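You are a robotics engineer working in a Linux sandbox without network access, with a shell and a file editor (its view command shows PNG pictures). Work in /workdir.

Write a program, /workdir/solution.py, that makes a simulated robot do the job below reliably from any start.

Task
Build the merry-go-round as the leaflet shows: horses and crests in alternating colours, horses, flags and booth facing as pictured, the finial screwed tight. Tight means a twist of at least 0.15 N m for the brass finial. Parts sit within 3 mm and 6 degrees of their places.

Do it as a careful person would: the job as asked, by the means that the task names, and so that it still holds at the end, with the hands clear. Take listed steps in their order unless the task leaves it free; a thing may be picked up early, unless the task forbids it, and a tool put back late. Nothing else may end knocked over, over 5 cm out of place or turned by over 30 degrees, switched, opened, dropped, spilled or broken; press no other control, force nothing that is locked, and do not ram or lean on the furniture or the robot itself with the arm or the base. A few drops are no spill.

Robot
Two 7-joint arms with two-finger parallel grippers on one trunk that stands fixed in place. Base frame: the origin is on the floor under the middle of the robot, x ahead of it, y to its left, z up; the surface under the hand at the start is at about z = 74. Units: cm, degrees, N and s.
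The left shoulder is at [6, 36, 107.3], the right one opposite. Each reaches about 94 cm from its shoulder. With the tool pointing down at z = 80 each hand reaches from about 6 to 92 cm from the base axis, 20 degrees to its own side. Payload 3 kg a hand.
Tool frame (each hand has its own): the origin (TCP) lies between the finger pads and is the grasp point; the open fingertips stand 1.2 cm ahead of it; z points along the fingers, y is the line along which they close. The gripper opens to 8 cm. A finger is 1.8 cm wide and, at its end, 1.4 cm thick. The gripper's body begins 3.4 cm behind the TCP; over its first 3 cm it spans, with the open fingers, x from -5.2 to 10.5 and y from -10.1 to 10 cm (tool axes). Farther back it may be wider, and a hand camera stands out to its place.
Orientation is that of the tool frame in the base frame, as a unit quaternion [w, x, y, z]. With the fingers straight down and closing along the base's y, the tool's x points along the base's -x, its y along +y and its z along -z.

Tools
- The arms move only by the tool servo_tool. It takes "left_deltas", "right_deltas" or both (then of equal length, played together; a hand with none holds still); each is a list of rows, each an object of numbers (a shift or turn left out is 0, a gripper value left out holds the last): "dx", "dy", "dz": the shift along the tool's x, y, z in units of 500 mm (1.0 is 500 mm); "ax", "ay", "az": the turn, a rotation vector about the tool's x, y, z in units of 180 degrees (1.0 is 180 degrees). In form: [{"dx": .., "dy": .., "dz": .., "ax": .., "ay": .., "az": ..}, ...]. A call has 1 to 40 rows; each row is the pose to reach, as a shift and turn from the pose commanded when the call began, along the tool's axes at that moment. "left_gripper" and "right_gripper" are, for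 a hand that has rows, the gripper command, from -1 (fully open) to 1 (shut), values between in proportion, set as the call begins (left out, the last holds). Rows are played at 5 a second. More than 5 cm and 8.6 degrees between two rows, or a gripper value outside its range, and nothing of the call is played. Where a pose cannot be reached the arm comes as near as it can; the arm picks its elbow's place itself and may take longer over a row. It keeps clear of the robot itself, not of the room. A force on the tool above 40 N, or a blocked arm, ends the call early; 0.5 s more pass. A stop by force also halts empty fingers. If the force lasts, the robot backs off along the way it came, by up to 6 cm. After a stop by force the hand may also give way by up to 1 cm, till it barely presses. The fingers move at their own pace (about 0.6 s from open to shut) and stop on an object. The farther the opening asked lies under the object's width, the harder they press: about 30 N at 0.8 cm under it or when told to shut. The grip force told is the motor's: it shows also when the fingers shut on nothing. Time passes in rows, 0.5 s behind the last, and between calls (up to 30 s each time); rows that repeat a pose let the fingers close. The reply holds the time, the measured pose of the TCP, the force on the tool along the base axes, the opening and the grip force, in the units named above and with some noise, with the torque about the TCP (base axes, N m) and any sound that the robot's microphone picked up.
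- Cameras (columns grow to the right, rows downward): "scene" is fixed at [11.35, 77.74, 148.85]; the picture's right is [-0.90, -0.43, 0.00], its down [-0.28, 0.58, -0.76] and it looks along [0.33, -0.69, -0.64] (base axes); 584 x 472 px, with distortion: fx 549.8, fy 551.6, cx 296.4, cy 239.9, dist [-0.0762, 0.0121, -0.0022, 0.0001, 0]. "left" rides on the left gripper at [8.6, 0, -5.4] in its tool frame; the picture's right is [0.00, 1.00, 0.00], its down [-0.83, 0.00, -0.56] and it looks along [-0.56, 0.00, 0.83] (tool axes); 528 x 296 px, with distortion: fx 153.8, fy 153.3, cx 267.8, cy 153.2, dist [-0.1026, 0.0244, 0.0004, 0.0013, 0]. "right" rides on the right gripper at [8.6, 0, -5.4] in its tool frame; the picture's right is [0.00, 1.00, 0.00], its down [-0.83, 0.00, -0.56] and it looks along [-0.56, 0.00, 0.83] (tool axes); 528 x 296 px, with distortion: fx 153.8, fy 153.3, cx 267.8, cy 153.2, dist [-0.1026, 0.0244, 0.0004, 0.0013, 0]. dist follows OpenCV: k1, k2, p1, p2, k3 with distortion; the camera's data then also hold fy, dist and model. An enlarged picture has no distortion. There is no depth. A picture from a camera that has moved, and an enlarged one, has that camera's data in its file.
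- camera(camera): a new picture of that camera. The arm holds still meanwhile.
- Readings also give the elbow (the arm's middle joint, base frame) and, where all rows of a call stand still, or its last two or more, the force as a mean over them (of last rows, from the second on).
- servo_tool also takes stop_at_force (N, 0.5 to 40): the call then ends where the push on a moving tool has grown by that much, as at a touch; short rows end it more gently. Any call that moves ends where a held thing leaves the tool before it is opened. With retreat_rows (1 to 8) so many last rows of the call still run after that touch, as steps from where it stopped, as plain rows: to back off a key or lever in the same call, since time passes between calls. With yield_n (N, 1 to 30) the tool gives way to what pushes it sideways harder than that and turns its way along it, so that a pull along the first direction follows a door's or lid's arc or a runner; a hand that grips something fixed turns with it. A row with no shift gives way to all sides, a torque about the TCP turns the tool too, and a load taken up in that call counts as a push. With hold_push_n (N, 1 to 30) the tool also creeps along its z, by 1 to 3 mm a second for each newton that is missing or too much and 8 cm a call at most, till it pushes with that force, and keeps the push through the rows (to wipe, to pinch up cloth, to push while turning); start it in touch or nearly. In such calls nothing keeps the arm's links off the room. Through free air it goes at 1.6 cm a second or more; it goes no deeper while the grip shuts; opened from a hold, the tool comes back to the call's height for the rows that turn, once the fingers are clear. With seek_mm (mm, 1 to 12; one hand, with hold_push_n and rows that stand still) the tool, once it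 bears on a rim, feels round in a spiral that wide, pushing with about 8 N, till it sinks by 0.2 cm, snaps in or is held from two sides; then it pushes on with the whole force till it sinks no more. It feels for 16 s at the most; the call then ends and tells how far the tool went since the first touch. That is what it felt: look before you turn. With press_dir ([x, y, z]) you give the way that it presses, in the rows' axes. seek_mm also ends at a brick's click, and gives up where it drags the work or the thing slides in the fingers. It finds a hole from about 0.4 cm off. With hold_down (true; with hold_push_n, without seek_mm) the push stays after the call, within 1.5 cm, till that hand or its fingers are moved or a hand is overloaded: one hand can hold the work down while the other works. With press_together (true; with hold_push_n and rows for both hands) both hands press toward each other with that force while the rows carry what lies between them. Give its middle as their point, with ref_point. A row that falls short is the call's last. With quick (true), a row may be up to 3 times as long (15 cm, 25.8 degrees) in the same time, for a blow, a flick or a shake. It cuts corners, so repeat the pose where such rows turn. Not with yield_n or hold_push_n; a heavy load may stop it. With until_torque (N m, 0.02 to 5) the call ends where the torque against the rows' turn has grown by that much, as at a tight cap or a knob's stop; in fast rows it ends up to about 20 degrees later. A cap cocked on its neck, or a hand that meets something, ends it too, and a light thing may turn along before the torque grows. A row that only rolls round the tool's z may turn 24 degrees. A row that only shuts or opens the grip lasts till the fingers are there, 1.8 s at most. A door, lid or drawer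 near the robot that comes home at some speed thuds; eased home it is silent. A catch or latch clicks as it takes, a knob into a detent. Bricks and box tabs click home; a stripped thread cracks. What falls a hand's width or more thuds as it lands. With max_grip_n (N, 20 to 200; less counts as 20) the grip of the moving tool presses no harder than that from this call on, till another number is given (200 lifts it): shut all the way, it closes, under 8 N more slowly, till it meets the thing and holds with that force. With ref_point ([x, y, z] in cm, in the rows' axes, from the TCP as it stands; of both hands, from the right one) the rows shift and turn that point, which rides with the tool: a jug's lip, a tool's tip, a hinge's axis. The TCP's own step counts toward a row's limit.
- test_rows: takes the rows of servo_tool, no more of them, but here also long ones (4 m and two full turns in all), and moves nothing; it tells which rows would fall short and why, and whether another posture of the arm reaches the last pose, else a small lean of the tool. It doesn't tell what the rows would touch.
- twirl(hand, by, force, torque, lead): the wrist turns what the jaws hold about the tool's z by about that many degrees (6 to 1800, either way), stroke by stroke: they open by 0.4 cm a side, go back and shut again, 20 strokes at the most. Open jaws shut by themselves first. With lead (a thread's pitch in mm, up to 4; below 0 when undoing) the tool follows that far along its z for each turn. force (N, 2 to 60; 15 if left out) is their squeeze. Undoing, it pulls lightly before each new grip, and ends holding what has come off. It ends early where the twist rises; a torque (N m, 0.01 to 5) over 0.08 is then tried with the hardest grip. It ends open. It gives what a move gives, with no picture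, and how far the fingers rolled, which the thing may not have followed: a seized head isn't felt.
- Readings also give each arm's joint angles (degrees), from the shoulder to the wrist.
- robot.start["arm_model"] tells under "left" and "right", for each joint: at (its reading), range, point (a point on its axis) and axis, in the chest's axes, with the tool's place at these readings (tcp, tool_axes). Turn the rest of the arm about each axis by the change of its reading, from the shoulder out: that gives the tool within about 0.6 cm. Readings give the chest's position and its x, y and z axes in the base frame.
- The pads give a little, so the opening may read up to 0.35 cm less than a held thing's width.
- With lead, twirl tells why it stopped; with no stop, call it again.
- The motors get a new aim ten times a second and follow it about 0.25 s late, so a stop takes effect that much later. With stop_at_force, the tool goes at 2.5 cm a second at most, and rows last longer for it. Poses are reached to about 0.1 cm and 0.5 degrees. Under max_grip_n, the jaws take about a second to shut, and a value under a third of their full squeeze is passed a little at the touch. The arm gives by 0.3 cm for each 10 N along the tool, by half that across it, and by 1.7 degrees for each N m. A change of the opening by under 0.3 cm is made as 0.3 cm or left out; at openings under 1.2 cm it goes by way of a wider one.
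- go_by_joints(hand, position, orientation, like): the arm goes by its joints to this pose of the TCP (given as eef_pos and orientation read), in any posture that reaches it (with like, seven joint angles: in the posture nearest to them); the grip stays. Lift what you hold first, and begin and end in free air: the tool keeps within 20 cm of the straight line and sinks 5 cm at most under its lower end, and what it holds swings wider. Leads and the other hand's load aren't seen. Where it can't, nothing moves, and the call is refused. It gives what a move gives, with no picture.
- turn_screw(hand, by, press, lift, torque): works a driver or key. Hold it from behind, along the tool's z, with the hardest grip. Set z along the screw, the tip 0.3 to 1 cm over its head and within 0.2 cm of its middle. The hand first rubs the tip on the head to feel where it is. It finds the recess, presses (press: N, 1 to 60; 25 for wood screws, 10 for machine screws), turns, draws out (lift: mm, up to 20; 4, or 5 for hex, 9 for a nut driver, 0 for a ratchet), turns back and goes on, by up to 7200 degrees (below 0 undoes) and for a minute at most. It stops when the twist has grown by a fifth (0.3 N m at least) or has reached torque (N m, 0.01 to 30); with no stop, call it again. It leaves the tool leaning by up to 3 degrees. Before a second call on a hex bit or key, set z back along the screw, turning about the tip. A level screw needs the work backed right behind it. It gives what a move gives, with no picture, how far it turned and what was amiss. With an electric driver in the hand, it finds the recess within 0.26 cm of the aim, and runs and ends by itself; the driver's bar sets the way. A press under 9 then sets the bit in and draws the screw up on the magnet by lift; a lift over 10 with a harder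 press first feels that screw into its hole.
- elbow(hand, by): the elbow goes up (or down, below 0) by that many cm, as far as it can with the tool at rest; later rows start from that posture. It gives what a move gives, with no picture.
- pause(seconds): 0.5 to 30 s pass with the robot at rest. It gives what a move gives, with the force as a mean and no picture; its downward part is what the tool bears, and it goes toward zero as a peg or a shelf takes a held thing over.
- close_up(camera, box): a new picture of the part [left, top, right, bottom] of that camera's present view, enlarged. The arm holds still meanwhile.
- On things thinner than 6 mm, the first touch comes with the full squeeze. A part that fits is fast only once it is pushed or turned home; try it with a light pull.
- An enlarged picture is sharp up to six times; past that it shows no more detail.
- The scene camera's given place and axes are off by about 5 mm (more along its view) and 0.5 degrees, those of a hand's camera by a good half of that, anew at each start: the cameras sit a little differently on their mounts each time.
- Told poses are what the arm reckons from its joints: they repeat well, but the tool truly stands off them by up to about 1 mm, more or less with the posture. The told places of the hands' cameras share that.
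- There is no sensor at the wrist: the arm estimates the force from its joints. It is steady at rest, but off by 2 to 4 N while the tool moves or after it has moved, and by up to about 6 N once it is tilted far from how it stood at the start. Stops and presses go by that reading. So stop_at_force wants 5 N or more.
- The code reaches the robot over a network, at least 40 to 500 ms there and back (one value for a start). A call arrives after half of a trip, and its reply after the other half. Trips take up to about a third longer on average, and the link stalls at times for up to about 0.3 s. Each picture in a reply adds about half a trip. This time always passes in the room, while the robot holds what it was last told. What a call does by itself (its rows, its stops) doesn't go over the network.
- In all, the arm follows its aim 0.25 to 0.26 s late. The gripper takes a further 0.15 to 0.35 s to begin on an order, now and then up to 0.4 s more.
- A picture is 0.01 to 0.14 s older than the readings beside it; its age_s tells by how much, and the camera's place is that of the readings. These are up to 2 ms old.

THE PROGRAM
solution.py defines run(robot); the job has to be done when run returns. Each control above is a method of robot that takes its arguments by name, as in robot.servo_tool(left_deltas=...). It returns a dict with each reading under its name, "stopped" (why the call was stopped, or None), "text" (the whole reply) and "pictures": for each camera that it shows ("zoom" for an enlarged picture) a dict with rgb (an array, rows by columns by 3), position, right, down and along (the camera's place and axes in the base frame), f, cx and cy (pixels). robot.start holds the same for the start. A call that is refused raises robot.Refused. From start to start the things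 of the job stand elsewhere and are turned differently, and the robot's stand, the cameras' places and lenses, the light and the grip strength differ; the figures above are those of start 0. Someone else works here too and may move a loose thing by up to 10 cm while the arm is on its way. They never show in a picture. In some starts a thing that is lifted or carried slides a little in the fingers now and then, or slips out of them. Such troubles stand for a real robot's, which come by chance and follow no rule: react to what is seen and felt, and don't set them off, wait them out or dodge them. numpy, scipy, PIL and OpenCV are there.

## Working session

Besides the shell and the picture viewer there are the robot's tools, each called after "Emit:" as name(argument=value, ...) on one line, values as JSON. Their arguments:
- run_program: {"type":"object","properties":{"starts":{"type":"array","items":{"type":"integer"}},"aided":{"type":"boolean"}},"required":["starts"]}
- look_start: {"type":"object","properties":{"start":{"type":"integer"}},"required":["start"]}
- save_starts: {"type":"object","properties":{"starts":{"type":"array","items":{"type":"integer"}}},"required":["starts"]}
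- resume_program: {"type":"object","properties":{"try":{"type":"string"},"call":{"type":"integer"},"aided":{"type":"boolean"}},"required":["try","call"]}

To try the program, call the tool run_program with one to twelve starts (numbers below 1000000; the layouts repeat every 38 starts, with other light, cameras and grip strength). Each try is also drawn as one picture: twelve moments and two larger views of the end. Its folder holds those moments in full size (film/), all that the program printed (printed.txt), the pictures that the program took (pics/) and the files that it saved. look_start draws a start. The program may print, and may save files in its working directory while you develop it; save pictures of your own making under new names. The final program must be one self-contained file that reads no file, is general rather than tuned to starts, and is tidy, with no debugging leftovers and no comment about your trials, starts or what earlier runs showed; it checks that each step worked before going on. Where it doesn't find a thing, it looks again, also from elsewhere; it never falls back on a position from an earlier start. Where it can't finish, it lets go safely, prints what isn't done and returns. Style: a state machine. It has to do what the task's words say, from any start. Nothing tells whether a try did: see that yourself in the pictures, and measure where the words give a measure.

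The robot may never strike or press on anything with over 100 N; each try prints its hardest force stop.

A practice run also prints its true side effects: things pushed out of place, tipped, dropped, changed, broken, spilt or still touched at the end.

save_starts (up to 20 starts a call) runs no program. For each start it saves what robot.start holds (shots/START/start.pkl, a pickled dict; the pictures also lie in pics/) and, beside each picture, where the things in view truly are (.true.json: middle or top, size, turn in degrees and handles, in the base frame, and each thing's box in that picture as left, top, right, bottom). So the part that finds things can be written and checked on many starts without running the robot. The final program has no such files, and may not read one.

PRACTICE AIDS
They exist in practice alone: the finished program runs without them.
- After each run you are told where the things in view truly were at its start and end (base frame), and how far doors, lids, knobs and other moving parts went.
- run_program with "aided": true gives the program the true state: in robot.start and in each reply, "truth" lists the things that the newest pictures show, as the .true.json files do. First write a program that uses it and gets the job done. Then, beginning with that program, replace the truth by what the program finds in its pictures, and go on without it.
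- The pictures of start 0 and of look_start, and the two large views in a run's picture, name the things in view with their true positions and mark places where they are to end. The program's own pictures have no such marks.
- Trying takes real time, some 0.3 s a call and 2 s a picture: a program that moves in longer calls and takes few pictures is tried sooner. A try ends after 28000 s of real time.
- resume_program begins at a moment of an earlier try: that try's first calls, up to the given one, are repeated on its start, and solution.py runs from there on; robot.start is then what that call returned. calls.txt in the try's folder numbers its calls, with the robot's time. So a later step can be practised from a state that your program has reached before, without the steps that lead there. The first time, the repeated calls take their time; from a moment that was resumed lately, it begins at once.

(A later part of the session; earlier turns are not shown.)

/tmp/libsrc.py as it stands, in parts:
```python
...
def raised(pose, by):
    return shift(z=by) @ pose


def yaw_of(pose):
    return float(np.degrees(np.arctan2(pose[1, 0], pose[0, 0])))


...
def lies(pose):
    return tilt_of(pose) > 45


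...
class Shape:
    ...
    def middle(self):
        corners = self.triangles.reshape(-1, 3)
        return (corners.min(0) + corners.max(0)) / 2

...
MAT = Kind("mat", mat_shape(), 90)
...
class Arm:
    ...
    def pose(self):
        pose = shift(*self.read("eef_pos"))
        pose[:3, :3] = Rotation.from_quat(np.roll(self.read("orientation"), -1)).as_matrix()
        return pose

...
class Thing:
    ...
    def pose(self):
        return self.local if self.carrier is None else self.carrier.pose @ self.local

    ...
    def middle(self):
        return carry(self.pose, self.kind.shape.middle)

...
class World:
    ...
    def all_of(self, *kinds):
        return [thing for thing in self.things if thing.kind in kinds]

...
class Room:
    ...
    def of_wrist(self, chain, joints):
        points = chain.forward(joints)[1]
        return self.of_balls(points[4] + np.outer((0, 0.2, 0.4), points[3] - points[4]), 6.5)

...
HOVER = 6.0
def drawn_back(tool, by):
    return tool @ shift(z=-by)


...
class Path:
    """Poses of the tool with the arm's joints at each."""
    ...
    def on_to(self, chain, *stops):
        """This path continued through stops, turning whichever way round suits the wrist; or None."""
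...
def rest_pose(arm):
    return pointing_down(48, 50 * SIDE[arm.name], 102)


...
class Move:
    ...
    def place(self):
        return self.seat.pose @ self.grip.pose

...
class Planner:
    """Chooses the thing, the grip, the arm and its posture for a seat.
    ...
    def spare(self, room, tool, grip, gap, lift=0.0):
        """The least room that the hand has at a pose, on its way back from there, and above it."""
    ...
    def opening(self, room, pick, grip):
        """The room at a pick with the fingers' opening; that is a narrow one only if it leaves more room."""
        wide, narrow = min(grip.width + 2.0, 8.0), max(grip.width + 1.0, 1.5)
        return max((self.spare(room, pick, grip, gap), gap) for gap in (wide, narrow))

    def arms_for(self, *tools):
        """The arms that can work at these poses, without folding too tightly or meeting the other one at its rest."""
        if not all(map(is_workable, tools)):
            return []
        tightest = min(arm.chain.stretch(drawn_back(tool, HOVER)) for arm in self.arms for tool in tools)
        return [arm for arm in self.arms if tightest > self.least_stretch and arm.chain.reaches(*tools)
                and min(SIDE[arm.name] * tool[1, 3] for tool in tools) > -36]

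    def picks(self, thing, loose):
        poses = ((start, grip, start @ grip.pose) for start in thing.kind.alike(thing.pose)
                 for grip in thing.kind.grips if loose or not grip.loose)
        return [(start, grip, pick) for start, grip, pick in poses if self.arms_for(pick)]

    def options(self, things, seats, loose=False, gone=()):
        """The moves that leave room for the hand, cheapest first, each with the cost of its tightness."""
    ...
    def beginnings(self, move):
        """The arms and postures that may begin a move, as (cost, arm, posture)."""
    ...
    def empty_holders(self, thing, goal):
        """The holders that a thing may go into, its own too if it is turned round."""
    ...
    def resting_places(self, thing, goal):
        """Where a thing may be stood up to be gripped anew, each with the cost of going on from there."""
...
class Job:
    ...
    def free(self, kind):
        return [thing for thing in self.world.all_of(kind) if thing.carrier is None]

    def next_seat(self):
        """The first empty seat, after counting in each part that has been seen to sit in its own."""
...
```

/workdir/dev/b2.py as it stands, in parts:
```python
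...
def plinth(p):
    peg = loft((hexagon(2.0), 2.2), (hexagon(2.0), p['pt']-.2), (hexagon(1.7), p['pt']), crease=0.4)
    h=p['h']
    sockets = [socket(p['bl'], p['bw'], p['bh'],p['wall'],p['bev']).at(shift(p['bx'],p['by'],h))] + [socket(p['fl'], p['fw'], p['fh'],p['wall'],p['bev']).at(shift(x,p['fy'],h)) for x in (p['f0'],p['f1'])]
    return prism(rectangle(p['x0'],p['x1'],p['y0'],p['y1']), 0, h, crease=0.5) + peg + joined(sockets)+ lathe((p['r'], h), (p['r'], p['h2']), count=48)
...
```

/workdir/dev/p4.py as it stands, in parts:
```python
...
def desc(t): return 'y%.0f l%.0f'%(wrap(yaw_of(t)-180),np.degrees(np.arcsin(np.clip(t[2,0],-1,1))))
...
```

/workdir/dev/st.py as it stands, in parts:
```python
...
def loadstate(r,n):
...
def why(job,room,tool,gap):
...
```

```bash
cd /workdir/dev && cat > u1.py <<'E'
from st import *
from p4 import desc
r,n=sys.argv[1],int(sys.argv[2])
job=loadstate(r,n); W=job.world
seat=job.next_seat(); th=[t for t in job.free(seat.kind) if lies(t.pose)][0]
print(seat.kind.name,th.middle,yaw_of(th.pose),th.pose[:3,2],'plinth',job.plinth.thing.middle,'mats',[m.middle for m in W.all_of(MAT)])
for t in W.things:
    if t.carrier is None and t.kind is not MAT and t.middle[1]<0: print('  ',t.kind.name,t.middle,'%.0f'%yaw_of(t.pose))
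P=Planner(W,job.arms.values(),[],True)
hs=P.empty_holders(th,seat); print([(s.pose[:2,3].round().tolist(),round(yaw_of(s.pose)),round(c,1)) for s,c in hs])
pk=P.picks(th,True); print(len(pk),sorted(set((desc(p),g.width) for _,g,p in pk)))
for st,g,p in pk:
    ok=[s for s,c in hs if c<np.inf and P.arms_for(s.pose@g.pose,p)]
    if ok: print(desc(p),g.width,len(ok),'pickroom',P.opening(P.room_without(),p,g),why(job,None,p,P.opening(P.room_without(),p,g)[1]),[round(P.spare(P.room_without(th),s.pose@g.pose,g,max(g.width+.9,2.2),3.2),2) for s in ok])
E
python u1.py 042_start194 475; cat p4.py | head -20
```

```text
blue crest [ 68.45 -46.95  74.9 ] -179.60053938011632 [-0.01  1.   -0.  ] plinth [56.98 -9.54 76.91] mats [array([63.8 , 22.08, 74.48]), array([ 62.48, -41.08,  74.55])]
   plinth [56.98 -9.54 76.91] -89
   leaflet [ 88.66 -15.81  87.29] -86
   teal crest [ 74.06 -31.22  76.27] -90
   crest holder [ 69.47 -31.37  75.09] -90
   crest holder [ 64.98 -31.4   75.1 ] 90
   crest holder [ 51.15 -31.28  75.02] -90
   crest holder [ 74.24 -31.33  74.99] -90
   crest holder [ 60.27 -31.28  75.01] 90
   crest holder [ 55.75 -31.26  75.02] -90
   flag [ 56.43 -51.7   78.28] -89
   flag [ 51.44 -51.69  78.27] -90
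   flag holder [ 56.45 -51.22  75.14] -89
   flag holder [ 51.47 -51.22  75.13] -90
   booth [ 51.54 -46.87  77.11] 81
   finial [ 56.03 -41.38  75.95] 167
   blue crest [ 68.45 -46.95  74.9 ] -180
[([69.0, -31.0], -90, np.float64(1.3)), ([69.0, -31.0], 90, np.float64(1.3)), ([65.0, -31.0], 90, np.float64(1.2)), ([65.0, -31.0], -90, np.float64(1.2)), ([51.0, -31.0], -90, np.float64(1.1)), ([51.0, -31.0], 90, np.float64(1.1)), ([60.0, -31.0], 90, np.float64(1.2)), ([60.0, -31.0], -90, np.float64(1.2)), ([56.0, -31.0], -90, np.float64(1.2)), ([56.0, -31.0], 90, np.float64(1.2))]
96 [('y-180 l-30', 1.75), ('y-180 l-30', 3.2), ('y-180 l0', 1.75), ('y-180 l0', 3.2), ('y-180 l30', 1.75), ('y-180 l30', 3.2), ('y-90 l-0', 2.0), ('y-90 l-0', 6.4), ('y-90 l-25', 6.4), ('y-90 l-30', 2.0), ('y-90 l-30', 6.4), ('y-90 l-35', 6.4), ('y-90 l-40', 6.4), ('y-90 l-45', 6.4), ('y-90 l-50', 6.4), ('y-90 l-55', 6.4), ('y-90 l-60', 6.4), ('y-90 l30', 2.0), ('y-90 l30', 6.4), ('y0 l-0', 1.75), ('y0 l-0', 3.2), ('y0 l-30', 1.75), ('y0 l-30', 3.2), ('y0 l30', 1.75), ('y0 l30', 3.2), ('y90 l-30', 2.0), ('y90 l-30', 6.4), ('y90 l0', 2.0), ('y90 l0', 6.4), ('y90 l25', 6.4), ('y90 l30', 2.0), ('y90 l30', 6.4), ('y90 l35', 6.4), ('y90 l40', 6.4), ('y90 l45', 6.4), ('y90 l50', 6.4), ('y90 l55', 6.4), ('y90 l60', 6.4), ('y90 l65', 6.4)]
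y-90 l-25 6.4 7 pickroom (np.float64(-0.11390747006229845), 7.4) [('plinth', np.float64(-0.11)), ('leaflet', np.float64(-0.11)), ('mat', np.float64(-0.11)), ('platform', np.float64(-0.11)), ('canopy', np.float64(-0.11)), ('white horse', np.float64(-0.11)), ('white horse', np.float64(-0.11)), ('white horse', np.float64(-0.11)), ('brown horse', np.float64(-0.11)), ('brown horse', np.float64(-0.11)), ('brown horse', np.float64(-0.11)), ('horse holder', np.float64(-0.11)), ('horse holder', np.float64(-0.11)), ('horse holder', np.float64(-0.11)), ('horse holder', np.float64(-0.11)), ('horse holder', np.float64(-0.11)), ('horse holder', np.float64(-0.11)), ('mat', np.float64(-0.11)), ('upper deck', np.float64(-0.11)), ('column', np.float64(-0.11)), ('blue crest', np.float64(-0.11)), ('blue crest', np.float64(-0.11)), ('teal crest', np.float64(-0.11)), ('teal crest', np.float64(-0.11)), ('teal crest', np.float64(-0.11)), ('crest holder', np.float64(-0.11)), ('crest holder', np.float64(-0.11)), ('crest holder', np.float64(-0.11)), ('crest holder', np.float64(-0.11)), ('crest holder', np.float64(-0.11)), ('crest holder', np.float64(-0.11)), ('flag', np.float64(-0.11)), ('flag', np.float64(-0.11)), ('flag holder', np.float64(-0.11)), ('flag holder', np.float64(-0.11)), ('booth', np.float64(-0.11)), ('finial', np.float64(-0.11)), ('blue crest', np.float64(-0.11)), ('clutter', np.float64(-0.11))] [np.float64(-1.04), np.float64(-1.03), np.float64(-1.1), np.float64(-0.4), np.float64(-1.11), np.float64(-1.11), np.float64(-0.41)]
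y-90 l-30 6.4 8 pickroom (np.float64(-0.1632309121424072), 7.4) [('plinth', np.float64(-0.16)), ('leaflet', np.float64(-0.16)), ('mat', np.float64(-0.16)), ('platform', np.float64(-0.16)), ('canopy', np.float64(-0.16)), ('white horse', np.float64(-0.16)), ('white horse', np.float64(-0.16)), ('white horse', np.float64(-0.16)), ('brown horse', np.float64(-0.16)), ('brown horse', np.float64(-0.16)), ('brown horse', np.float64(-0.16)), ('horse holder', np.float64(-0.16)), ('horse holder', np.float64(-0.16)), ('horse holder', np.float64(-0.16)), ('horse holder', np.float64(-0.16)), ('horse holder', np.float64(-0.16)), ('horse holder', np.float64(-0.16)), ('mat', np.float64(-0.16)), ('upper deck', np.float64(-0.16)), ('column', np.float64(-0.16)), ('blue crest', np.float64(-0.16)), ('blue crest', np.float64(-0.16)), ('teal crest', np.float64(-0.16)), ('teal crest', np.float64(-0.16)), ('teal crest', np.float64(-0.16)), ('crest holder', np.float64(-0.16)), ('crest holder', np.float64(-0.16)), ('crest holder', np.float64(-0.16)), ('crest holder', np.float64(-0.16)), ('crest holder', np.float64(-0.16)), ('crest holder', np.float64(-0.16)), ('flag', np.float64(-0.16)), ('flag', np.float64(-0.16)), ('flag holder', np.float64(-0.16)), ('flag holder', np.float64(-0.16)), ('booth', np.float64(-0.16)), ('finial', np.float64(-0.16)), ('blue crest', np.float64(-0.16)), ('clutter', np.float64(-0.16))] [np.float64(-0.41), np.float64(-0.4), np.float64(-0.47), np.float64(0.23), np.float64(-0.48), np.float64(-0.48), np.float64(-0.48), np.float64(0.22)]
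y-90 l-35 6.4 8 pickroom (np.float64(-0.5380128380677917), 8.0) [('plinth', np.float64(-0.54)), ('leaflet', np.float64(-0.54)), ('mat', np.float64(-0.54)), ('platform', np.float64(-0.54)), ('canopy', np.float64(-0.54)), ('white horse', np.float64(-0.54)), ('white horse', np.float64(-0.54)), ('white horse', np.float64(-0.54)), ('brown horse', np.float64(-0.54)), ('brown horse', np.float64(-0.54)), ('brown horse', np.float64(-0.54)), ('horse holder', np.float64(-0.54)), ('horse holder', np.float64(-0.54)), ('horse holder', np.float64(-0.54)), ('horse holder', np.float64(-0.54)), ('horse holder', np.float64(-0.54)), ('horse holder', np.float64(-0.54)), ('mat', np.float64(-0.54)), ('upper deck', np.float64(-0.54)), ('column', np.float64(-0.54)), ('blue crest', np.float64(-0.54)), ('blue crest', np.float64(-0.54)), ('teal crest', np.float64(-0.54)), ('teal crest', np.float64(-0.54)), ('teal crest', np.float64(-0.54)), ('crest holder', np.float64(-0.54)), ('crest holder', np.float64(-0.54)), ('crest holder', np.float64(-0.54)), ('crest holder', np.float64(-0.54)), ('crest holder', np.float64(-0.54)), ('crest holder', np.float64(-0.54)), ('flag', np.float64(-0.54)), ('flag', np.float64(-0.54)), ('flag holder', np.float64(-0.54)), ('flag holder', np.float64(-0.54)), ('booth', np.float64(-0.54)), ('finial', np.float64(-0.54)), ('blue crest', np.float64(-0.54)), ('clutter', np.float64(-0.54))] [np.float64(0.23), np.float64(0.24), np.float64(-0.03), np.float64(0.86), np.float64(0.16), np.float64(0.16), np.float64(0.17), np.float64(0.86)]
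y-90 l-40 6.4 9 pickroom (np.float64(-1.4453066897667868), 8.0) [('plinth', np.float64(-1.45)), ('leaflet', np.float64(-1.45)), ('mat', np.float64(-1.45)), ('platform', np.float64(-1.45)), ('canopy', np.float64(-1.45)), ('white horse', np.float64(-1.45)), ('white horse', np.float64(-1.45)), ('white horse', np.float64(-1.45)), ('brown horse', np.float64(-1.45)), ('brown horse', np.float64(-1.45)), ('brown horse', np.float64(-1.45)), ('horse holder', np.float64(-1.45)), ('horse holder', np.float64(-1.45)), ('horse holder', np.float64(-1.45)), ('horse holder', np.float64(-1.45)), ('horse holder', np.float64(-1.45)), ('horse holder', np.float64(-1.45)), ('mat', np.float64(-1.45)), ('upper deck', np.float64(-1.45)), ('column', np.float64(-1.45)), ('blue crest', np.float64(-1.45)), ('blue crest', np.float64(-1.45)), ('teal crest', np.float64(-1.45)), ('teal crest', np.float64(-1.45)), ('teal crest', np.float64(-1.45)), ('crest holder', np.float64(-1.45)), ('crest holder', np.float64(-1.45)), ('crest holder', np.float64(-1.45)), ('crest holder', np.float64(-1.45)), ('crest holder', np.float64(-1.45)), ('crest holder', np.float64(-1.45)), ('flag', np.float64(-1.45)), ('flag', np.float64(-1.45)), ('flag holder', np.float64(-1.45)), ('flag holder', np.float64(-1.45)), ('booth', np.float64(-1.45)), ('finial', np.float64(-1.45)), ('blue crest', np.float64(-1.45)), ('clutter', np.float64(-1.45))] [np.float64(0.88), np.float64(0.9), np.float64(-0.89), np.float64(0.35), np.float64(0.91), np.float64(0.52), np.float64(0.77), np.float64(0.79), np.float64(0.91)]
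y-90 l-45 6.4 9 pickroom (np.float64(-2.3408398222182343), 8.0) [('plinth', np.float64(-2.34)), ('leaflet', np.float64(-2.34)), ('mat', np.float64(-2.34)), ('platform', np.float64(-2.34)), ('canopy', np.float64(-2.34)), ('white horse', np.float64(-2.34)), ('white horse', np.float64(-2.34)), ('white horse', np.float64(-2.34)), ('brown horse', np.float64(-2.34)), ('brown horse', np.float64(-2.34)), ('brown horse', np.float64(-2.34)), ('horse holder', np.float64(-2.34)), ('horse holder', np.float64(-2.34)), ('horse holder', np.float64(-2.34)), ('horse holder', np.float64(-2.34)), ('horse holder', np.float64(-2.34)), ('horse holder', np.float64(-2.34)), ('mat', np.float64(-2.34)), ('upper deck', np.float64(-2.34)), ('column', np.float64(-2.34)), ('blue crest', np.float64(-2.34)), ('blue crest', np.float64(-2.34)), ('teal crest', np.float64(-2.34)), ('teal crest', np.float64(-2.34)), ('teal crest', np.float64(-2.34)), ('crest holder', np.float64(-2.34)), ('crest holder', np.float64(-2.34)), ('crest holder', np.float64(-2.34)), ('crest holder', np.float64(-2.34)), ('crest holder', np.float64(-2.34)), ('crest holder', np.float64(-2.34)), ('flag', np.float64(-2.34)), ('flag', np.float64(-2.34)), ('flag holder', np.float64(-2.34)), ('flag holder', np.float64(-2.34)), ('booth', np.float64(-2.34)), ('finial', np.float64(-2.34)), ('blue crest', np.float64(-2.34)), ('clutter', np.float64(-2.34))] [np.float64(1.02), np.float64(1.03), np.float64(-0.23), np.float64(0.77), np.float64(0.96), np.float64(0.85), np.float64(0.95), np.float64(0.96), np.float64(0.96)]
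y-90 l-50 6.4 10 pickroom (np.float64(-3.217796687546516), 8.0) [('plinth', np.float64(-3.22)), ('leaflet', np.float64(-3.22)), ('mat', np.float64(-3.22)), ('platform', np.float64(-3.22)), ('canopy', np.float64(-3.22)), ('white horse', np.float64(-3.22)), ('white horse', np.float64(-3.22)), ('white horse', np.float64(-3.22)), ('brown horse', np.float64(-3.22)), ('brown horse', np.float64(-3.22)), ('brown horse', np.float64(-3.22)), ('horse holder', np.float64(-3.22)), ('horse holder', np.float64(-3.22)), ('horse holder', np.float64(-3.22)), ('horse holder', np.float64(-3.22)), ('horse holder', np.float64(-3.22)), ('horse holder', np.float64(-3.22)), ('mat', np.float64(-3.22)), ('upper deck', np.float64(-3.22)), ('column', np.float64(-3.22)), ('blue crest', np.float64(-3.22)), ('blue crest', np.float64(-3.22)), ('teal crest', np.float64(-3.22)), ('teal crest', np.float64(-3.22)), ('teal crest', np.float64(-3.22)), ('crest holder', np.float64(-3.22)), ('crest holder', np.float64(-3.22)), ('crest holder', np.float64(-3.22)), ('crest holder', np.float64(-3.22)), ('crest holder', np.float64(-3.22)), ('crest holder', np.float64(-3.22)), ('flag', np.float64(-3.22)), ('flag', np.float64(-3.22)), ('flag holder', np.float64(-3.22)), ('flag holder', np.float64(-3.22)), ('booth', np.float64(-3.22)), ('finial', np.float64(-3.22)), ('blue crest', np.float64(-3.22)), ('clutter', np.float64(-3.22))] [np.float64(0.63), np.float64(1.07), np.float64(1.08), np.float64(0.4), np.float64(1.01), np.float64(1.01), np.float64(1.0), np.float64(1.0), np.float64(1.01), np.float64(1.01)]
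y-90 l-55 6.4 10 pickroom (np.float64(-4.069503114485405), 8.0) [('plinth', np.float64(-4.07)), ('leaflet', np.float64(-4.07)), ('mat', np.float64(-4.07)), ('platform', np.float64(-4.07)), ('canopy', np.float64(-4.07)), ('white horse', np.float64(-4.07)), ('white horse', np.float64(-4.07)), ('white horse', np.float64(-4.07)), ('brown horse', np.float64(-4.07)), ('brown horse', np.float64(-4.07)), ('brown horse', np.float64(-4.07)), ('horse holder', np.float64(-4.07)), ('horse holder', np.float64(-4.07)), ('horse holder', np.float64(-4.07)), ('horse holder', np.float64(-4.07)), ('horse holder', np.float64(-4.07)), ('horse holder', np.float64(-4.07)), ('mat', np.float64(-4.07)), ('upper deck', np.float64(-4.07)), ('column', np.float64(-4.07)), ('blue crest', np.float64(-4.07)), ('blue crest', np.float64(-4.07)), ('teal crest', np.float64(-4.07)), ('teal crest', np.float64(-4.07)), ('teal crest', np.float64(-4.07)), ('crest holder', np.float64(-4.07)), ('crest holder', np.float64(-4.07)), ('crest holder', np.float64(-4.07)), ('crest holder', np.float64(-4.07)), ('crest holder', np.float64(-4.07)), ('crest holder', np.float64(-4.07)), ('flag', np.float64(-4.07)), ('flag', np.float64(-4.07)), ('flag holder', np.float64(-4.07)), ('flag holder', np.float64(-4.07)), ('booth', np.float64(-4.07)), ('finial', np.float64(-4.07)), ('blue crest', np.float64(-4.07)), ('clutter', np.float64(-4.07))] [np.float64(1.02), np.float64(1.12), np.float64(1.13), np.float64(0.98), np.float64(1.06), np.float64(1.06), np.float64(1.05), np.float64(1.05), np.float64(1.06), np.float64(1.06)]
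y-90 l-60 6.4 10 pickroom (np.float64(-5.189754506414522), 8.0) [('plinth', np.float64(-5.19)), ('leaflet', np.float64(-5.19)), ('mat', np.float64(-5.19)), ('platform', np.float64(-5.19)), ('canopy', np.float64(-5.19)), ('white horse', np.float64(-5.19)), ('white horse', np.float64(-5.19)), ('white horse', np.float64(-5.19)), ('brown horse', np.float64(-5.19)), ('brown horse', np.float64(-5.19)), ('brown horse', np.float64(-5.19)), ('horse holder', np.float64(-5.19)), ('horse holder', np.float64(-5.19)), ('horse holder', np.float64(-5.19)), ('horse holder', np.float64(-5.19)), ('horse holder', np.float64(-5.19)), ('horse holder', np.float64(-5.19)), ('mat', np.float64(-5.19)), ('upper deck', np.float64(-5.19)), ('column', np.float64(-5.19)), ('blue crest', np.float64(-5.19)), ('blue crest', np.float64(-5.19)), ('teal crest', np.float64(-5.19)), ('teal crest', np.float64(-5.19)), ('teal crest', np.float64(-5.19)), ('crest holder', np.float64(-5.19)), ('crest holder', np.float64(-5.19)), ('crest holder', np.float64(-5.19)), ('crest holder', np.float64(-5.19)), ('crest holder', np.float64(-5.19)), ('crest holder', np.float64(-5.19)), ('flag', np.float64(-5.19)), ('flag', np.float64(-5.19)), ('flag holder', np.float64(-5.19)), ('flag holder', np.float64(-5.19)), ('booth', np.float64(-5.19)), ('finial', np.float64(-5.19)), ('blue crest', np.float64(-5.19)), ('clutter', np.float64(-5.19))] [np.float64(1.17), np.float64(1.17), np.float64(1.18), np.float64(1.18), np.float64(1.11), np.float64(1.11), np.float64(1.1), np.float64(1.1), np.float64(1.11), np.float64(1.11)]
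y90 l65 6.4 10 pickroom (np.float64(-2.375978395826712), 8.0) [('plinth', np.float64(-2.38)), ('leaflet', np.float64(-2.38)), ('mat', np.float64(-2.38)), ('platform', np.float64(-2.38)), ('canopy', np.float64(-2.38)), ('white horse', np.float64(-2.38)), ('white horse', np.float64(-2.38)), ('white horse', np.float64(-2.38)), ('brown horse', np.float64(-2.38)), ('brown horse', np.float64(-2.38)), ('brown horse', np.float64(-2.38)), ('horse holder', np.float64(-2.38)), ('horse holder', np.float64(-2.38)), ('horse holder', np.float64(-2.38)), ('horse holder', np.float64(-2.38)), ('horse holder', np.float64(-2.38)), ('horse holder', np.float64(-2.38)), ('mat', np.float64(-2.38)), ('upper deck', np.float64(-2.38)), ('column', np.float64(-2.38)), ('blue crest', np.float64(-2.38)), ('blue crest', np.float64(-2.38)), ('teal crest', np.float64(-2.38)), ('teal crest', np.float64(-2.38)), ('teal crest', np.float64(-2.38)), ('crest holder', np.float64(-2.38)), ('crest holder', np.float64(-2.38)), ('crest holder', np.float64(-2.38)), ('crest holder', np.float64(-2.38)), ('crest holder', np.float64(-2.38)), ('crest holder', np.float64(-2.38)), ('flag', np.float64(-2.38)), ('flag', np.float64(-2.38)), ('flag holder', np.float64(-2.38)), ('flag holder', np.float64(-2.38)), ('booth', np.float64(-2.38)), ('finial', np.float64(-2.38)), ('blue crest', np.float64(-2.38)), ('clutter', np.float64(-2.38))] [np.float64(1.22), np.float64(1.22), np.float64(1.23), np.float64(0.65), np.float64(1.16), np.float64(1.16), np.float64(1.15), np.float64(1.09), np.float64(1.16), np.float64(1.16)]
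< truncated lines 29-67 >
... ('crest holder', np.float64(0.11)), ('crest holder', np.float64(0.11)), ('crest holder', np.float64(0.11)), ('crest holder', np.float64(0.11)), ('crest holder', np.float64(0.11)), ('flag', np.float64(0.11)), ('flag', np.float64(0.11)), ('flag holder', np.float64(0.11)), ('flag holder', np.float64(0.11)), ('booth', np.float64(0.11)), ('finial', np.float64(0.11)), ('blue crest', np.float64(0.11)), ('clutter', np.float64(0.11))] [np.float64(-2.59), np.float64(-2.58), np.float64(-1.96), np.float64(-2.66), np.float64(-2.67), np.float64(-2.67), np.float64(-1.96), np.float64(-2.66)]
y90 l30 6.4 8 pickroom (np.float64(0.5086602354345786), 7.4) [('plinth', np.float64(0.11)), ('leaflet', np.float64(0.11)), ('mat', np.float64(0.11)), ('platform', np.float64(0.11)), ('canopy', np.float64(0.11)), ('white horse', np.float64(0.11)), ('white horse', np.float64(0.11)), ('white horse', np.float64(0.11)), ('brown horse', np.float64(0.11)), ('brown horse', np.float64(0.11)), ('brown horse', np.float64(0.11)), ('horse holder', np.float64(0.11)), ('horse holder', np.float64(0.11)), ('horse holder', np.float64(0.11)), ('horse holder', np.float64(0.11)), ('horse holder', np.float64(0.11)), ('horse holder', np.float64(0.11)), ('mat', np.float64(0.11)), ('upper deck', np.float64(0.11)), ('column', np.float64(0.11)), ('blue crest', np.float64(0.11)), ('blue crest', np.float64(0.11)), ('teal crest', np.float64(0.11)), ('teal crest', np.float64(0.11)), ('teal crest', np.float64(0.11)), ('crest holder', np.float64(0.11)), ('crest holder', np.float64(0.11)), ('crest holder', np.float64(0.11)), ('crest holder', np.float64(0.11)), ('crest holder', np.float64(0.11)), ('crest holder', np.float64(0.11)), ('flag', np.float64(0.11)), ('flag', np.float64(0.11)), ('flag holder', np.float64(0.11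)), ('flag holder', np.float64(0.11)), ('booth', np.float64(0.11)), ('finial', np.float64(0.11)), ('blue crest', np.float64(0.11)), ('clutter', np.float64(0.11))] [np.float64(-3.65), np.float64(-3.64), np.float64(-3.02), np.float64(-3.72), np.float64(-3.73), np.float64(-3.43), np.float64(-3.02), np.float64(-3.72)]
y90 l25 6.4 7 pickroom (np.float64(0.5090630491186403), 7.4) [('plinth', np.float64(0.11)), ('leaflet', np.float64(0.11)), ('mat', np.float64(0.11)), ('platform', np.float64(0.11)), ('canopy', np.float64(0.11)), ('white horse', np.float64(0.11)), ('white horse', np.float64(0.11)), ('white horse', np.float64(0.11)), ('brown horse', np.float64(0.11)), ('brown horse', np.float64(0.11)), ('brown horse', np.float64(0.11)), ('horse holder', np.float64(0.11)), ('horse holder', np.float64(0.11)), ('horse holder', np.float64(0.11)), ('horse holder', np.float64(0.11)), ('horse holder', np.float64(0.11)), ('horse holder', np.float64(0.11)), ('mat', np.float64(0.11)), ('upper deck', np.float64(0.11)), ('column', np.float64(0.11)), ('blue crest', np.float64(0.11)), ('blue crest', np.float64(0.11)), ('teal crest', np.float64(0.11)), ('teal crest', np.float64(0.11)), ('teal crest', np.float64(0.11)), ('crest holder', np.float64(0.11)), ('crest holder', np.float64(0.11)), ('crest holder', np.float64(0.11)), ('crest holder', np.float64(0.11)), ('crest holder', np.float64(0.11)), ('crest holder', np.float64(0.11)), ('flag', np.float64(0.11)), ('flag', np.float64(0.11)), ('flag holder', np.float64(0.11)), ('flag holder', np.float64(0.11)), ('booth', np.float64(0.11)), ('finial', np.float64(0.11)), ('blue crest', np.float64(0.11)), ('clutter', np.float64(0.11))] [np.float64(-4.73), np.float64(-4.72), np.float64(-4.09), np.float64(-4.79), np.float64(-4.15), np.float64(-4.09), np.float64(-4.79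)]
y-90 l-25 6.4 7 pickroom (np.float64(0.5090630491186403), 7.4) [('plinth', np.float64(0.11)), ('leaflet', np.float64(0.11)), ('mat', np.float64(0.11)), ('platform', np.float64(0.11)), ('canopy', np.float64(0.11)), ('white horse', np.float64(0.11)), ('white horse', np.float64(0.11)), ('white horse', np.float64(0.11)), ('brown horse', np.float64(0.11)), ('brown horse', np.float64(0.11)), ('brown horse', np.float64(0.11)), ('horse holder', np.float64(0.11)), ('horse holder', np.float64(0.11)), ('horse holder', np.float64(0.11)), ('horse holder', np.float64(0.11)), ('horse holder', np.float64(0.11)), ('horse holder', np.float64(0.11)), ('mat', np.float64(0.11)), ('upper deck', np.float64(0.11)), ('column', np.float64(0.11)), ('blue crest', np.float64(0.11)), ('blue crest', np.float64(0.11)), ('teal crest', np.float64(0.11)), ('teal crest', np.float64(0.11)), ('teal crest', np.float64(0.11)), ('crest holder', np.float64(0.11)), ('crest holder', np.float64(0.11)), ('crest holder', np.float64(0.11)), ('crest holder', np.float64(0.11)), ('crest holder', np.float64(0.11)), ('crest holder', np.float64(0.11)), ('flag', np.float64(0.11)), ('flag', np.float64(0.11)), ('flag holder', np.float64(0.11)), ('flag holder', np.float64(0.11)), ('booth', np.float64(0.11)), ('finial', np.float64(0.11)), ('blue crest', np.float64(0.11)), ('clutter', np.float64(0.11))] [np.float64(-0.78), np.float64(-0.77), np.float64(-0.14), np.float64(-0.85), np.float64(-0.87), np.float64(-0.14), np.float64(-0.88)]
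y-90 l-30 6.4 8 pickroom (np.float64(0.5086602354345644), 7.4) [('plinth', np.float64(0.11)), ('leaflet', np.float64(0.11)), ('mat', np.float64(0.11)), ('platform', np.float64(0.11)), ('canopy', np.float64(0.11)), ('white horse', np.float64(0.11)), ('white horse', np.float64(0.11)), ('white horse', np.float64(0.11)), ('brown horse', np.float64(0.11)), ('brown horse', np.float64(0.11)), ('brown horse', np.float64(0.11)), ('horse holder', np.float64(0.11)), ('horse holder', np.float64(0.11)), ('horse holder', np.float64(0.11)), ('horse holder', np.float64(0.11)), ('horse holder', np.float64(0.11)), ('horse holder', np.float64(0.11)), ('mat', np.float64(0.11)), ('upper deck', np.float64(0.11)), ('column', np.float64(0.11)), ('blue crest', np.float64(0.11)), ('blue crest', np.float64(0.11)), ('teal crest', np.float64(0.11)), ('teal crest', np.float64(0.11)), ('teal crest', np.float64(0.11)), ('crest holder', np.float64(0.11)), ('crest holder', np.float64(0.11)), ('crest holder', np.float64(0.11)), ('crest holder', np.float64(0.11)), ('crest holder', np.float64(0.11)), ('crest holder', np.float64(0.11)), ('flag', np.float64(0.11)), ('flag', np.float64(0.11)), ('flag holder', np.float64(0.11)), ('flag holder', np.float64(0.11)), ('booth', np.float64(0.11)), ('finial', np.float64(0.11)), ('blue crest', np.float64(0.11)), ('clutter', np.float64(0.11))] [np.float64(-0.23), np.float64(-0.21), np.float64(0.43), np.float64(-0.33), np.float64(-0.36), np.float64(-0.34), np.float64(0.42), np.float64(-0.34)]
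y90 l30 6.4 8 pickroom (np.float64(0.5086602743360971), 7.4) [('plinth', np.float64(0.11)), ('leaflet', np.float64(0.11)), ('mat', np.float64(0.11)), ('platform', np.float64(0.11)), ('canopy', np.float64(0.11)), ('white horse', np.float64(0.11)), ('white horse', np.float64(0.11)), ('white horse', np.float64(0.11)), ('brown horse', np.float64(0.11)), ('brown horse', np.float64(0.11)), ('brown horse', np.float64(0.11)), ('horse holder', np.float64(0.11)), ('horse holder', np.float64(0.11)), ('horse holder', np.float64(0.11)), ('horse holder', np.float64(0.11)), ('horse holder', np.float64(0.11)), ('horse holder', np.float64(0.11)), ('mat', np.float64(0.11)), ('upper deck', np.float64(0.11)), ('column', np.float64(0.11)), ('blue crest', np.float64(0.11)), ('blue crest', np.float64(0.11)), ('teal crest', np.float64(0.11)), ('teal crest', np.float64(0.11)), ('teal crest', np.float64(0.11)), ('crest holder', np.float64(0.11)), ('crest holder', np.float64(0.11)), ('crest holder', np.float64(0.11)), ('crest holder', np.float64(0.11)), ('crest holder', np.float64(0.11)), ('crest holder', np.float64(0.11)), ('flag', np.float64(0.11)), ('flag', np.float64(0.11)), ('flag holder', np.float64(0.11)), ('flag holder', np.float64(0.11)), ('booth', np.float64(0.11)), ('finial', np.float64(0.11)), ('blue crest', np.float64(0.11)), ('clutter', np.float64(0.11))] [np.float64(-3.85), np.float64(-3.84), np.float64(-3.22), np.float64(-3.92), np.float64(-3.93), np.float64(-3.63), np.float64(-3.22), np.float64(-3.92)]
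y-90 l-30 6.4 8 pickroom (np.float64(0.5086602743360971), 7.4) [('plinth', np.float64(0.11)), ('leaflet', np.float64(0.11)), ('mat', np.float64(0.11)), ('platform', np.float64(0.11)), ('canopy', np.float64(0.11)), ('white horse', np.float64(0.11)), ('white horse', np.float64(0.11)), ('white horse', np.float64(0.11)), ('brown horse', np.float64(0.11)), ('brown horse', np.float64(0.11)), ('brown horse', np.float64(0.11)), ('horse holder', np.float64(0.11)), ('horse holder', np.float64(0.11)), ('horse holder', np.float64(0.11)), ('horse holder', np.float64(0.11)), ('horse holder', np.float64(0.11)), ('horse holder', np.float64(0.11)), ('mat', np.float64(0.11)), ('upper deck', np.float64(0.11)), ('column', np.float64(0.11)), ('blue crest', np.float64(0.11)), ('blue crest', np.float64(0.11)), ('teal crest', np.float64(0.11)), ('teal crest', np.float64(0.11)), ('teal crest', np.float64(0.11)), ('crest holder', np.float64(0.11)), ('crest holder', np.float64(0.11)), ('crest holder', np.float64(0.11)), ('crest holder', np.float64(0.11)), ('crest holder', np.float64(0.11)), ('crest holder', np.float64(0.11)), ('flag', np.float64(0.11)), ('flag', np.float64(0.11)), ('flag holder', np.float64(0.11)), ('flag holder', np.float64(0.11)), ('booth', np.float64(0.11)), ('finial', np.float64(0.11)), ('blue crest', np.float64(0.11)), ('clutter', np.float64(0.11))] [np.float64(-0.41), np.float64(-0.4), np.float64(0.23), np.float64(-0.5), np.float64(-0.53), np.float64(-0.52), np.float64(0.22), np.float64(-0.51)]
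y90 l30 2.0 8 pickroom (np.float64(0.5086607722599752), 3.0) [('plinth', np.float64(0.11)), ('leaflet', np.float64(0.11)), ('mat', np.float64(0.11)), ('platform', np.float64(0.11)), ('canopy', np.float64(0.11)), ('white horse', np.float64(0.11)), ('white horse', np.float64(0.11)), ('white horse', np.float64(0.11)), ('brown horse', np.float64(0.11)), ('brown horse', np.float64(0.11)), ('brown horse', np.float64(0.11)), ('horse holder', np.float64(0.11)), ('horse holder', np.float64(0.11)), ('horse holder', np.float64(0.11)), ('horse holder', np.float64(0.11)), ('horse holder', np.float64(0.11)), ('horse holder', np.float64(0.11)), ('mat', np.float64(0.11)), ('upper deck', np.float64(0.11)), ('column', np.float64(0.11)), ('blue crest', np.float64(0.11)), ('blue crest', np.float64(0.11)), ('teal crest', np.float64(0.11)), ('teal crest', np.float64(0.11)), ('teal crest', np.float64(0.11)), ('crest holder', np.float64(0.11)), ('crest holder', np.float64(0.11)), ('crest holder', np.float64(0.11)), ('crest holder', np.float64(0.11)), ('crest holder', np.float64(0.11)), ('crest holder', np.float64(0.11)), ('flag', np.float64(0.11)), ('flag', np.float64(0.11)), ('flag holder', np.float64(0.11)), ('flag holder', np.float64(0.11)), ('booth', np.float64(0.11)), ('finial', np.float64(0.11)), ('blue crest', np.float64(0.11)), ('clutter', np.float64(0.11))] [np.float64(-5.65), np.float64(-5.64), np.float64(-5.02), np.float64(-5.72), np.float64(-5.73), np.float64(-5.43), np.float64(-5.02), np.float64(-5.72)]
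y-90 l-30 2.0 8 pickroom (np.float64(0.5086607722599752), 3.0) [('plinth', np.float64(0.11)), ('leaflet', np.float64(0.11)), ('mat', np.float64(0.11)), ('platform', np.float64(0.11)), ('canopy', np.float64(0.11)), ('white horse', np.float64(0.11)), ('white horse', np.float64(0.11)), ('white horse', np.float64(0.11)), ('brown horse', np.float64(0.11)), ('brown horse', np.float64(0.11)), ('brown horse', np.float64(0.11)), ('horse holder', np.float64(0.11)), ('horse holder', np.float64(0.11)), ('horse holder', np.float64(0.11)), ('horse holder', np.float64(0.11)), ('horse holder', np.float64(0.11)), ('horse holder', np.float64(0.11)), ('mat', np.float64(0.11)), ('upper deck', np.float64(0.11)), ('column', np.float64(0.11)), ('blue crest', np.float64(0.11)), ('blue crest', np.float64(0.11)), ('teal crest', np.float64(0.11)), ('teal crest', np.float64(0.11)), ('teal crest', np.float64(0.11)), ('crest holder', np.float64(0.11)), ('crest holder', np.float64(0.11)), ('crest holder', np.float64(0.11)), ('crest holder', np.float64(0.11)), ('crest holder', np.float64(0.11)), ('crest holder', np.float64(0.11)), ('flag', np.float64(0.11)), ('flag', np.float64(0.11)), ('flag holder', np.float64(0.11)), ('flag holder', np.float64(0.11)), ('booth', np.float64(0.11)), ('finial', np.float64(0.11)), ('blue crest', np.float64(0.11)), ('clutter', np.float64(0.11))] [np.float64(-2.21), np.float64(-2.2), np.float64(-1.57), np.float64(-2.27), np.float64(-2.28), np.float64(-2.28), np.float64(-1.58), np.float64(-2.28)]
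from st import *
import os
def upto(r,kindname,skip=0):
    d=rdir(r); f=sorted(glob.glob(d+'/st/*_PLAN.pkl'))[0]; job=loadstate(r,int(os.path.basename(f)[:4])); W=job.world
    for s,l in zip(job.seats[-2:],FLAG_SEATS): s.local=l
    pl=job.plinth.thing
    if abs(wrap(yaw_of(pl.pose)+90))>15: pl.pose=standing(*pl.middle[:2],W.table,-90)@shift(*-PLINTH.shape.middle*(1,1,0))
    for a in job.arms.values(): a.aim=rest_pose(a); a.readings[a.name+'_joint angles']=rest_postures(a)[0]
    for seat in job.seats:
        if kindname in seat.kind.name:
            if skip==0: return job,seat
            skip-=1
        th=sorted([x for x in W.all_of(seat.kind) if x.carrier is None],key=lambda t:t.middle[0])
        x=th[0] if th else W.add(seat.kind,seat.pose); x.pose=seat.pose; x.pass_to(seat.base.thing); seat.thing=x
def desc(t): return 'y%.0f l%.0f'%(wrap(yaw_of(t)-180),np.degrees(np.arcsin(np.clip(t[2,0],-1,1))))
if __name__=='__main__':
    job,seat=upto('026_start46','booth'); P=Planner(job.world,job.arms.values(),[]); th=job.free(seat.kind)[0]
    print(th.pose[:3,2],[(t.kind.name,(t.middle-th.middle).round(1)) for t in job.world.things if norm(t.middle-th.middle)<10])
    for g in BOOTH.grips:
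        p=th.pose@g.pose
```

```bash
cd /workdir/dev && cat > u1.py <<'E'
from st import *
from p4 import desc
r,n=sys.argv[1],int(sys.argv[2])
job=loadstate(r,n); W=job.world
seat=job.next_seat(); th=[t for t in job.free(seat.kind) if lies(t.pose)][0]
P=Planner(W,job.arms.values(),[],True)
hs=P.empty_holders(th,seat)
for st,g,p in P.picks(th,True):
    if not g.grazes: continue
    ok=[s for s,c in hs if c<np.inf and P.arms_for(s.pose@g.pose,p)]
    pl=[P.spare(P.room_without(th),s.pose@g.pose,g,max(g.width+.9,2.2),3.2) for s in ok]
    if ok and max(pl)>0.1:
        sp,gap=P.opening(P.room_without(),p,g)
        print(desc(p),g.width,'pick %.2f'%sp,'place %.2f'%max(pl),[(a,float(b)) for a,b in sorted(why(job,None,raised(p,.4),gap),key=lambda x:x[1])[:1]])
E
python u1.py 042_start194 475 | sort -u | head -20; echo; python u1.py 042_start194 404 | sort -u | head -20
```

```text
y-90 l-30 6.4 pick 0.51 place 0.23 [('plinth', 0.51)]
y-90 l-30 6.4 pick 0.51 place 0.43 [('plinth', 0.51)]

y-67 l-30 6.4 pick -0.06 place 0.43 [('crest holder', 0.29)]
y-67 l-30 6.4 pick -0.07 place 0.23 [('crest holder', 0.19)]
```

```bash
cd /workdir/dev && cat > u2.py <<'E'
from st import *
from p4 import desc
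r,n=sys.argv[1],int(sys.argv[2])
job=loadstate(r,n); W=job.world
seat=job.next_seat(); th=[t for t in job.free(seat.kind) if lies(t.pose)][0]
P=Planner(W,job.arms.values(),[],True)
for m,t in islice(P.options([th],P.resting_places(th,seat),True),12):
    out=[]
    for c,arm,post in P.beginnings(m):
        path = Path([arm.aim], [arm.joints]) if post is None else Path([rest_pose(arm)], [post])
        res='ok'
        for nm,tool,room in (('pick',m.pick,P.room_without()),('place',m.place,P.room_without(th))):
            path=path.on_to(arm.chain,raised(tool,10),drawn_back(tool,HOVER),tool)
            if path is None: res=nm+'-path'; break
            w=room.of_wrist(arm.chain,path.postures[-1])
            if w<0.5: res=nm+'-wrist%.1f'%w; break
            path=path.on_to(arm.chain,raised(tool,10))
            if path is None: res=nm+'-up'; break
        out.append(arm.name[0]+':'+res)
    print(desc(m.pick),'>',desc(m.place),m.place[:3,3].round(),'t%.1f'%t,out)
E
python u2.py 042_start194 475; python dp.py 2>&1 | tail -15 | cut -c1-200
```

```text
y-90 l-30 > y180 l60 [ 54. -31.  77.] t0.6 ['r:place-path', 'r:place-path', 'r:pick-path', 'r:pick-path', 'r:place-path', 'r:place-path']
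y-90 l-30 > y180 l60 [ 54. -31.  77.] t0.6 ['r:place-path', 'r:place-path', 'r:pick-path', 'r:pick-path', 'r:place-path', 'r:place-path']
y-90 l-30 > y180 l60 [ 50. -31.  77.] t0.6 ['r:place-path', 'r:place-path', 'r:pick-path', 'r:pick-path', 'r:place-path', 'r:place-path']
y-90 l-30 > y180 l60 [ 50. -31.  77.] t0.6 ['r:place-path', 'r:place-path', 'r:pick-path', 'r:pick-path', 'r:place-path', 'r:place-path']
y-90 l-30 > y180 l60 [ 54. -31.  76.] t2.3 ['r:place-path', 'r:place-path', 'r:pick-path', 'r:pick-path', 'r:place-path', 'r:place-path']
y-90 l-30 > y180 l60 [ 54. -31.  76.] t2.3 ['r:place-path', 'r:place-path', 'r:pick-path', 'r:pick-path', 'r:place-path', 'r:place-path']
y-90 l-30 > y180 l60 [ 50. -31.  76.] t2.3 ['r:place-path', 'r:place-path', 'r:pick-path', 'r:pick-path', 'r:place-path', 'r:place-path']
y-90 l-30 > y180 l60 [ 50. -31.  76.] t2.3 ['r:place-path', 'r:place-path', 'r:pick-path', 'r:pick-path', 'r:place-path', 'r:place-path']
03482 finial LIFT row 5 / 5 from edge 25 h 6 moved [0. 1.]
038157 horse CARRY row 24 / 24 from edge 25 h 13 moved [-1. 11.]
038175 finial LIFT row 5 / 5 from edge 20 h 6 moved [-2.  3.]
041203 plinth LIFT row 5 / 5 from edge 20 h 8 moved [ 0. -1.]
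041203 crest CARRY row 10 / 25 from edge 26 h 19 moved [-2. -1.]
041205 booth CARRY row 5 / 31 from edge 3 h 13 moved None
041221 horse CARRY row 22 / 22 from edge 26 h 13 moved [0. 1.]
042190 flag CARRY row 24 / 24 from edge 11 h 11 moved [1. 2.]
042190 flag PUT_BACK row 12 / 25 from edge 17 h 11 moved None
042191 canopy CARRY row 11 / 13 from edge 17 h 25 moved [-4.  2.]
042192 deck CARRY row 7 / 14 from edge 23 h 22 moved [-0.  0.]
042194 crest CARRY row 13 / 25 from edge 22 h 19 moved [ 6. -7.]
042194 crest CARRY row 7 / 12 from edge 24 h 5 moved [ 1. -2.]
042227 horse CARRY row 10 / 24 from edge 22 h 14 moved [ 2. -5.]
042227 horse CARRY row 10 / 24 from edge 22 h 14 moved [-13.  27.]
```

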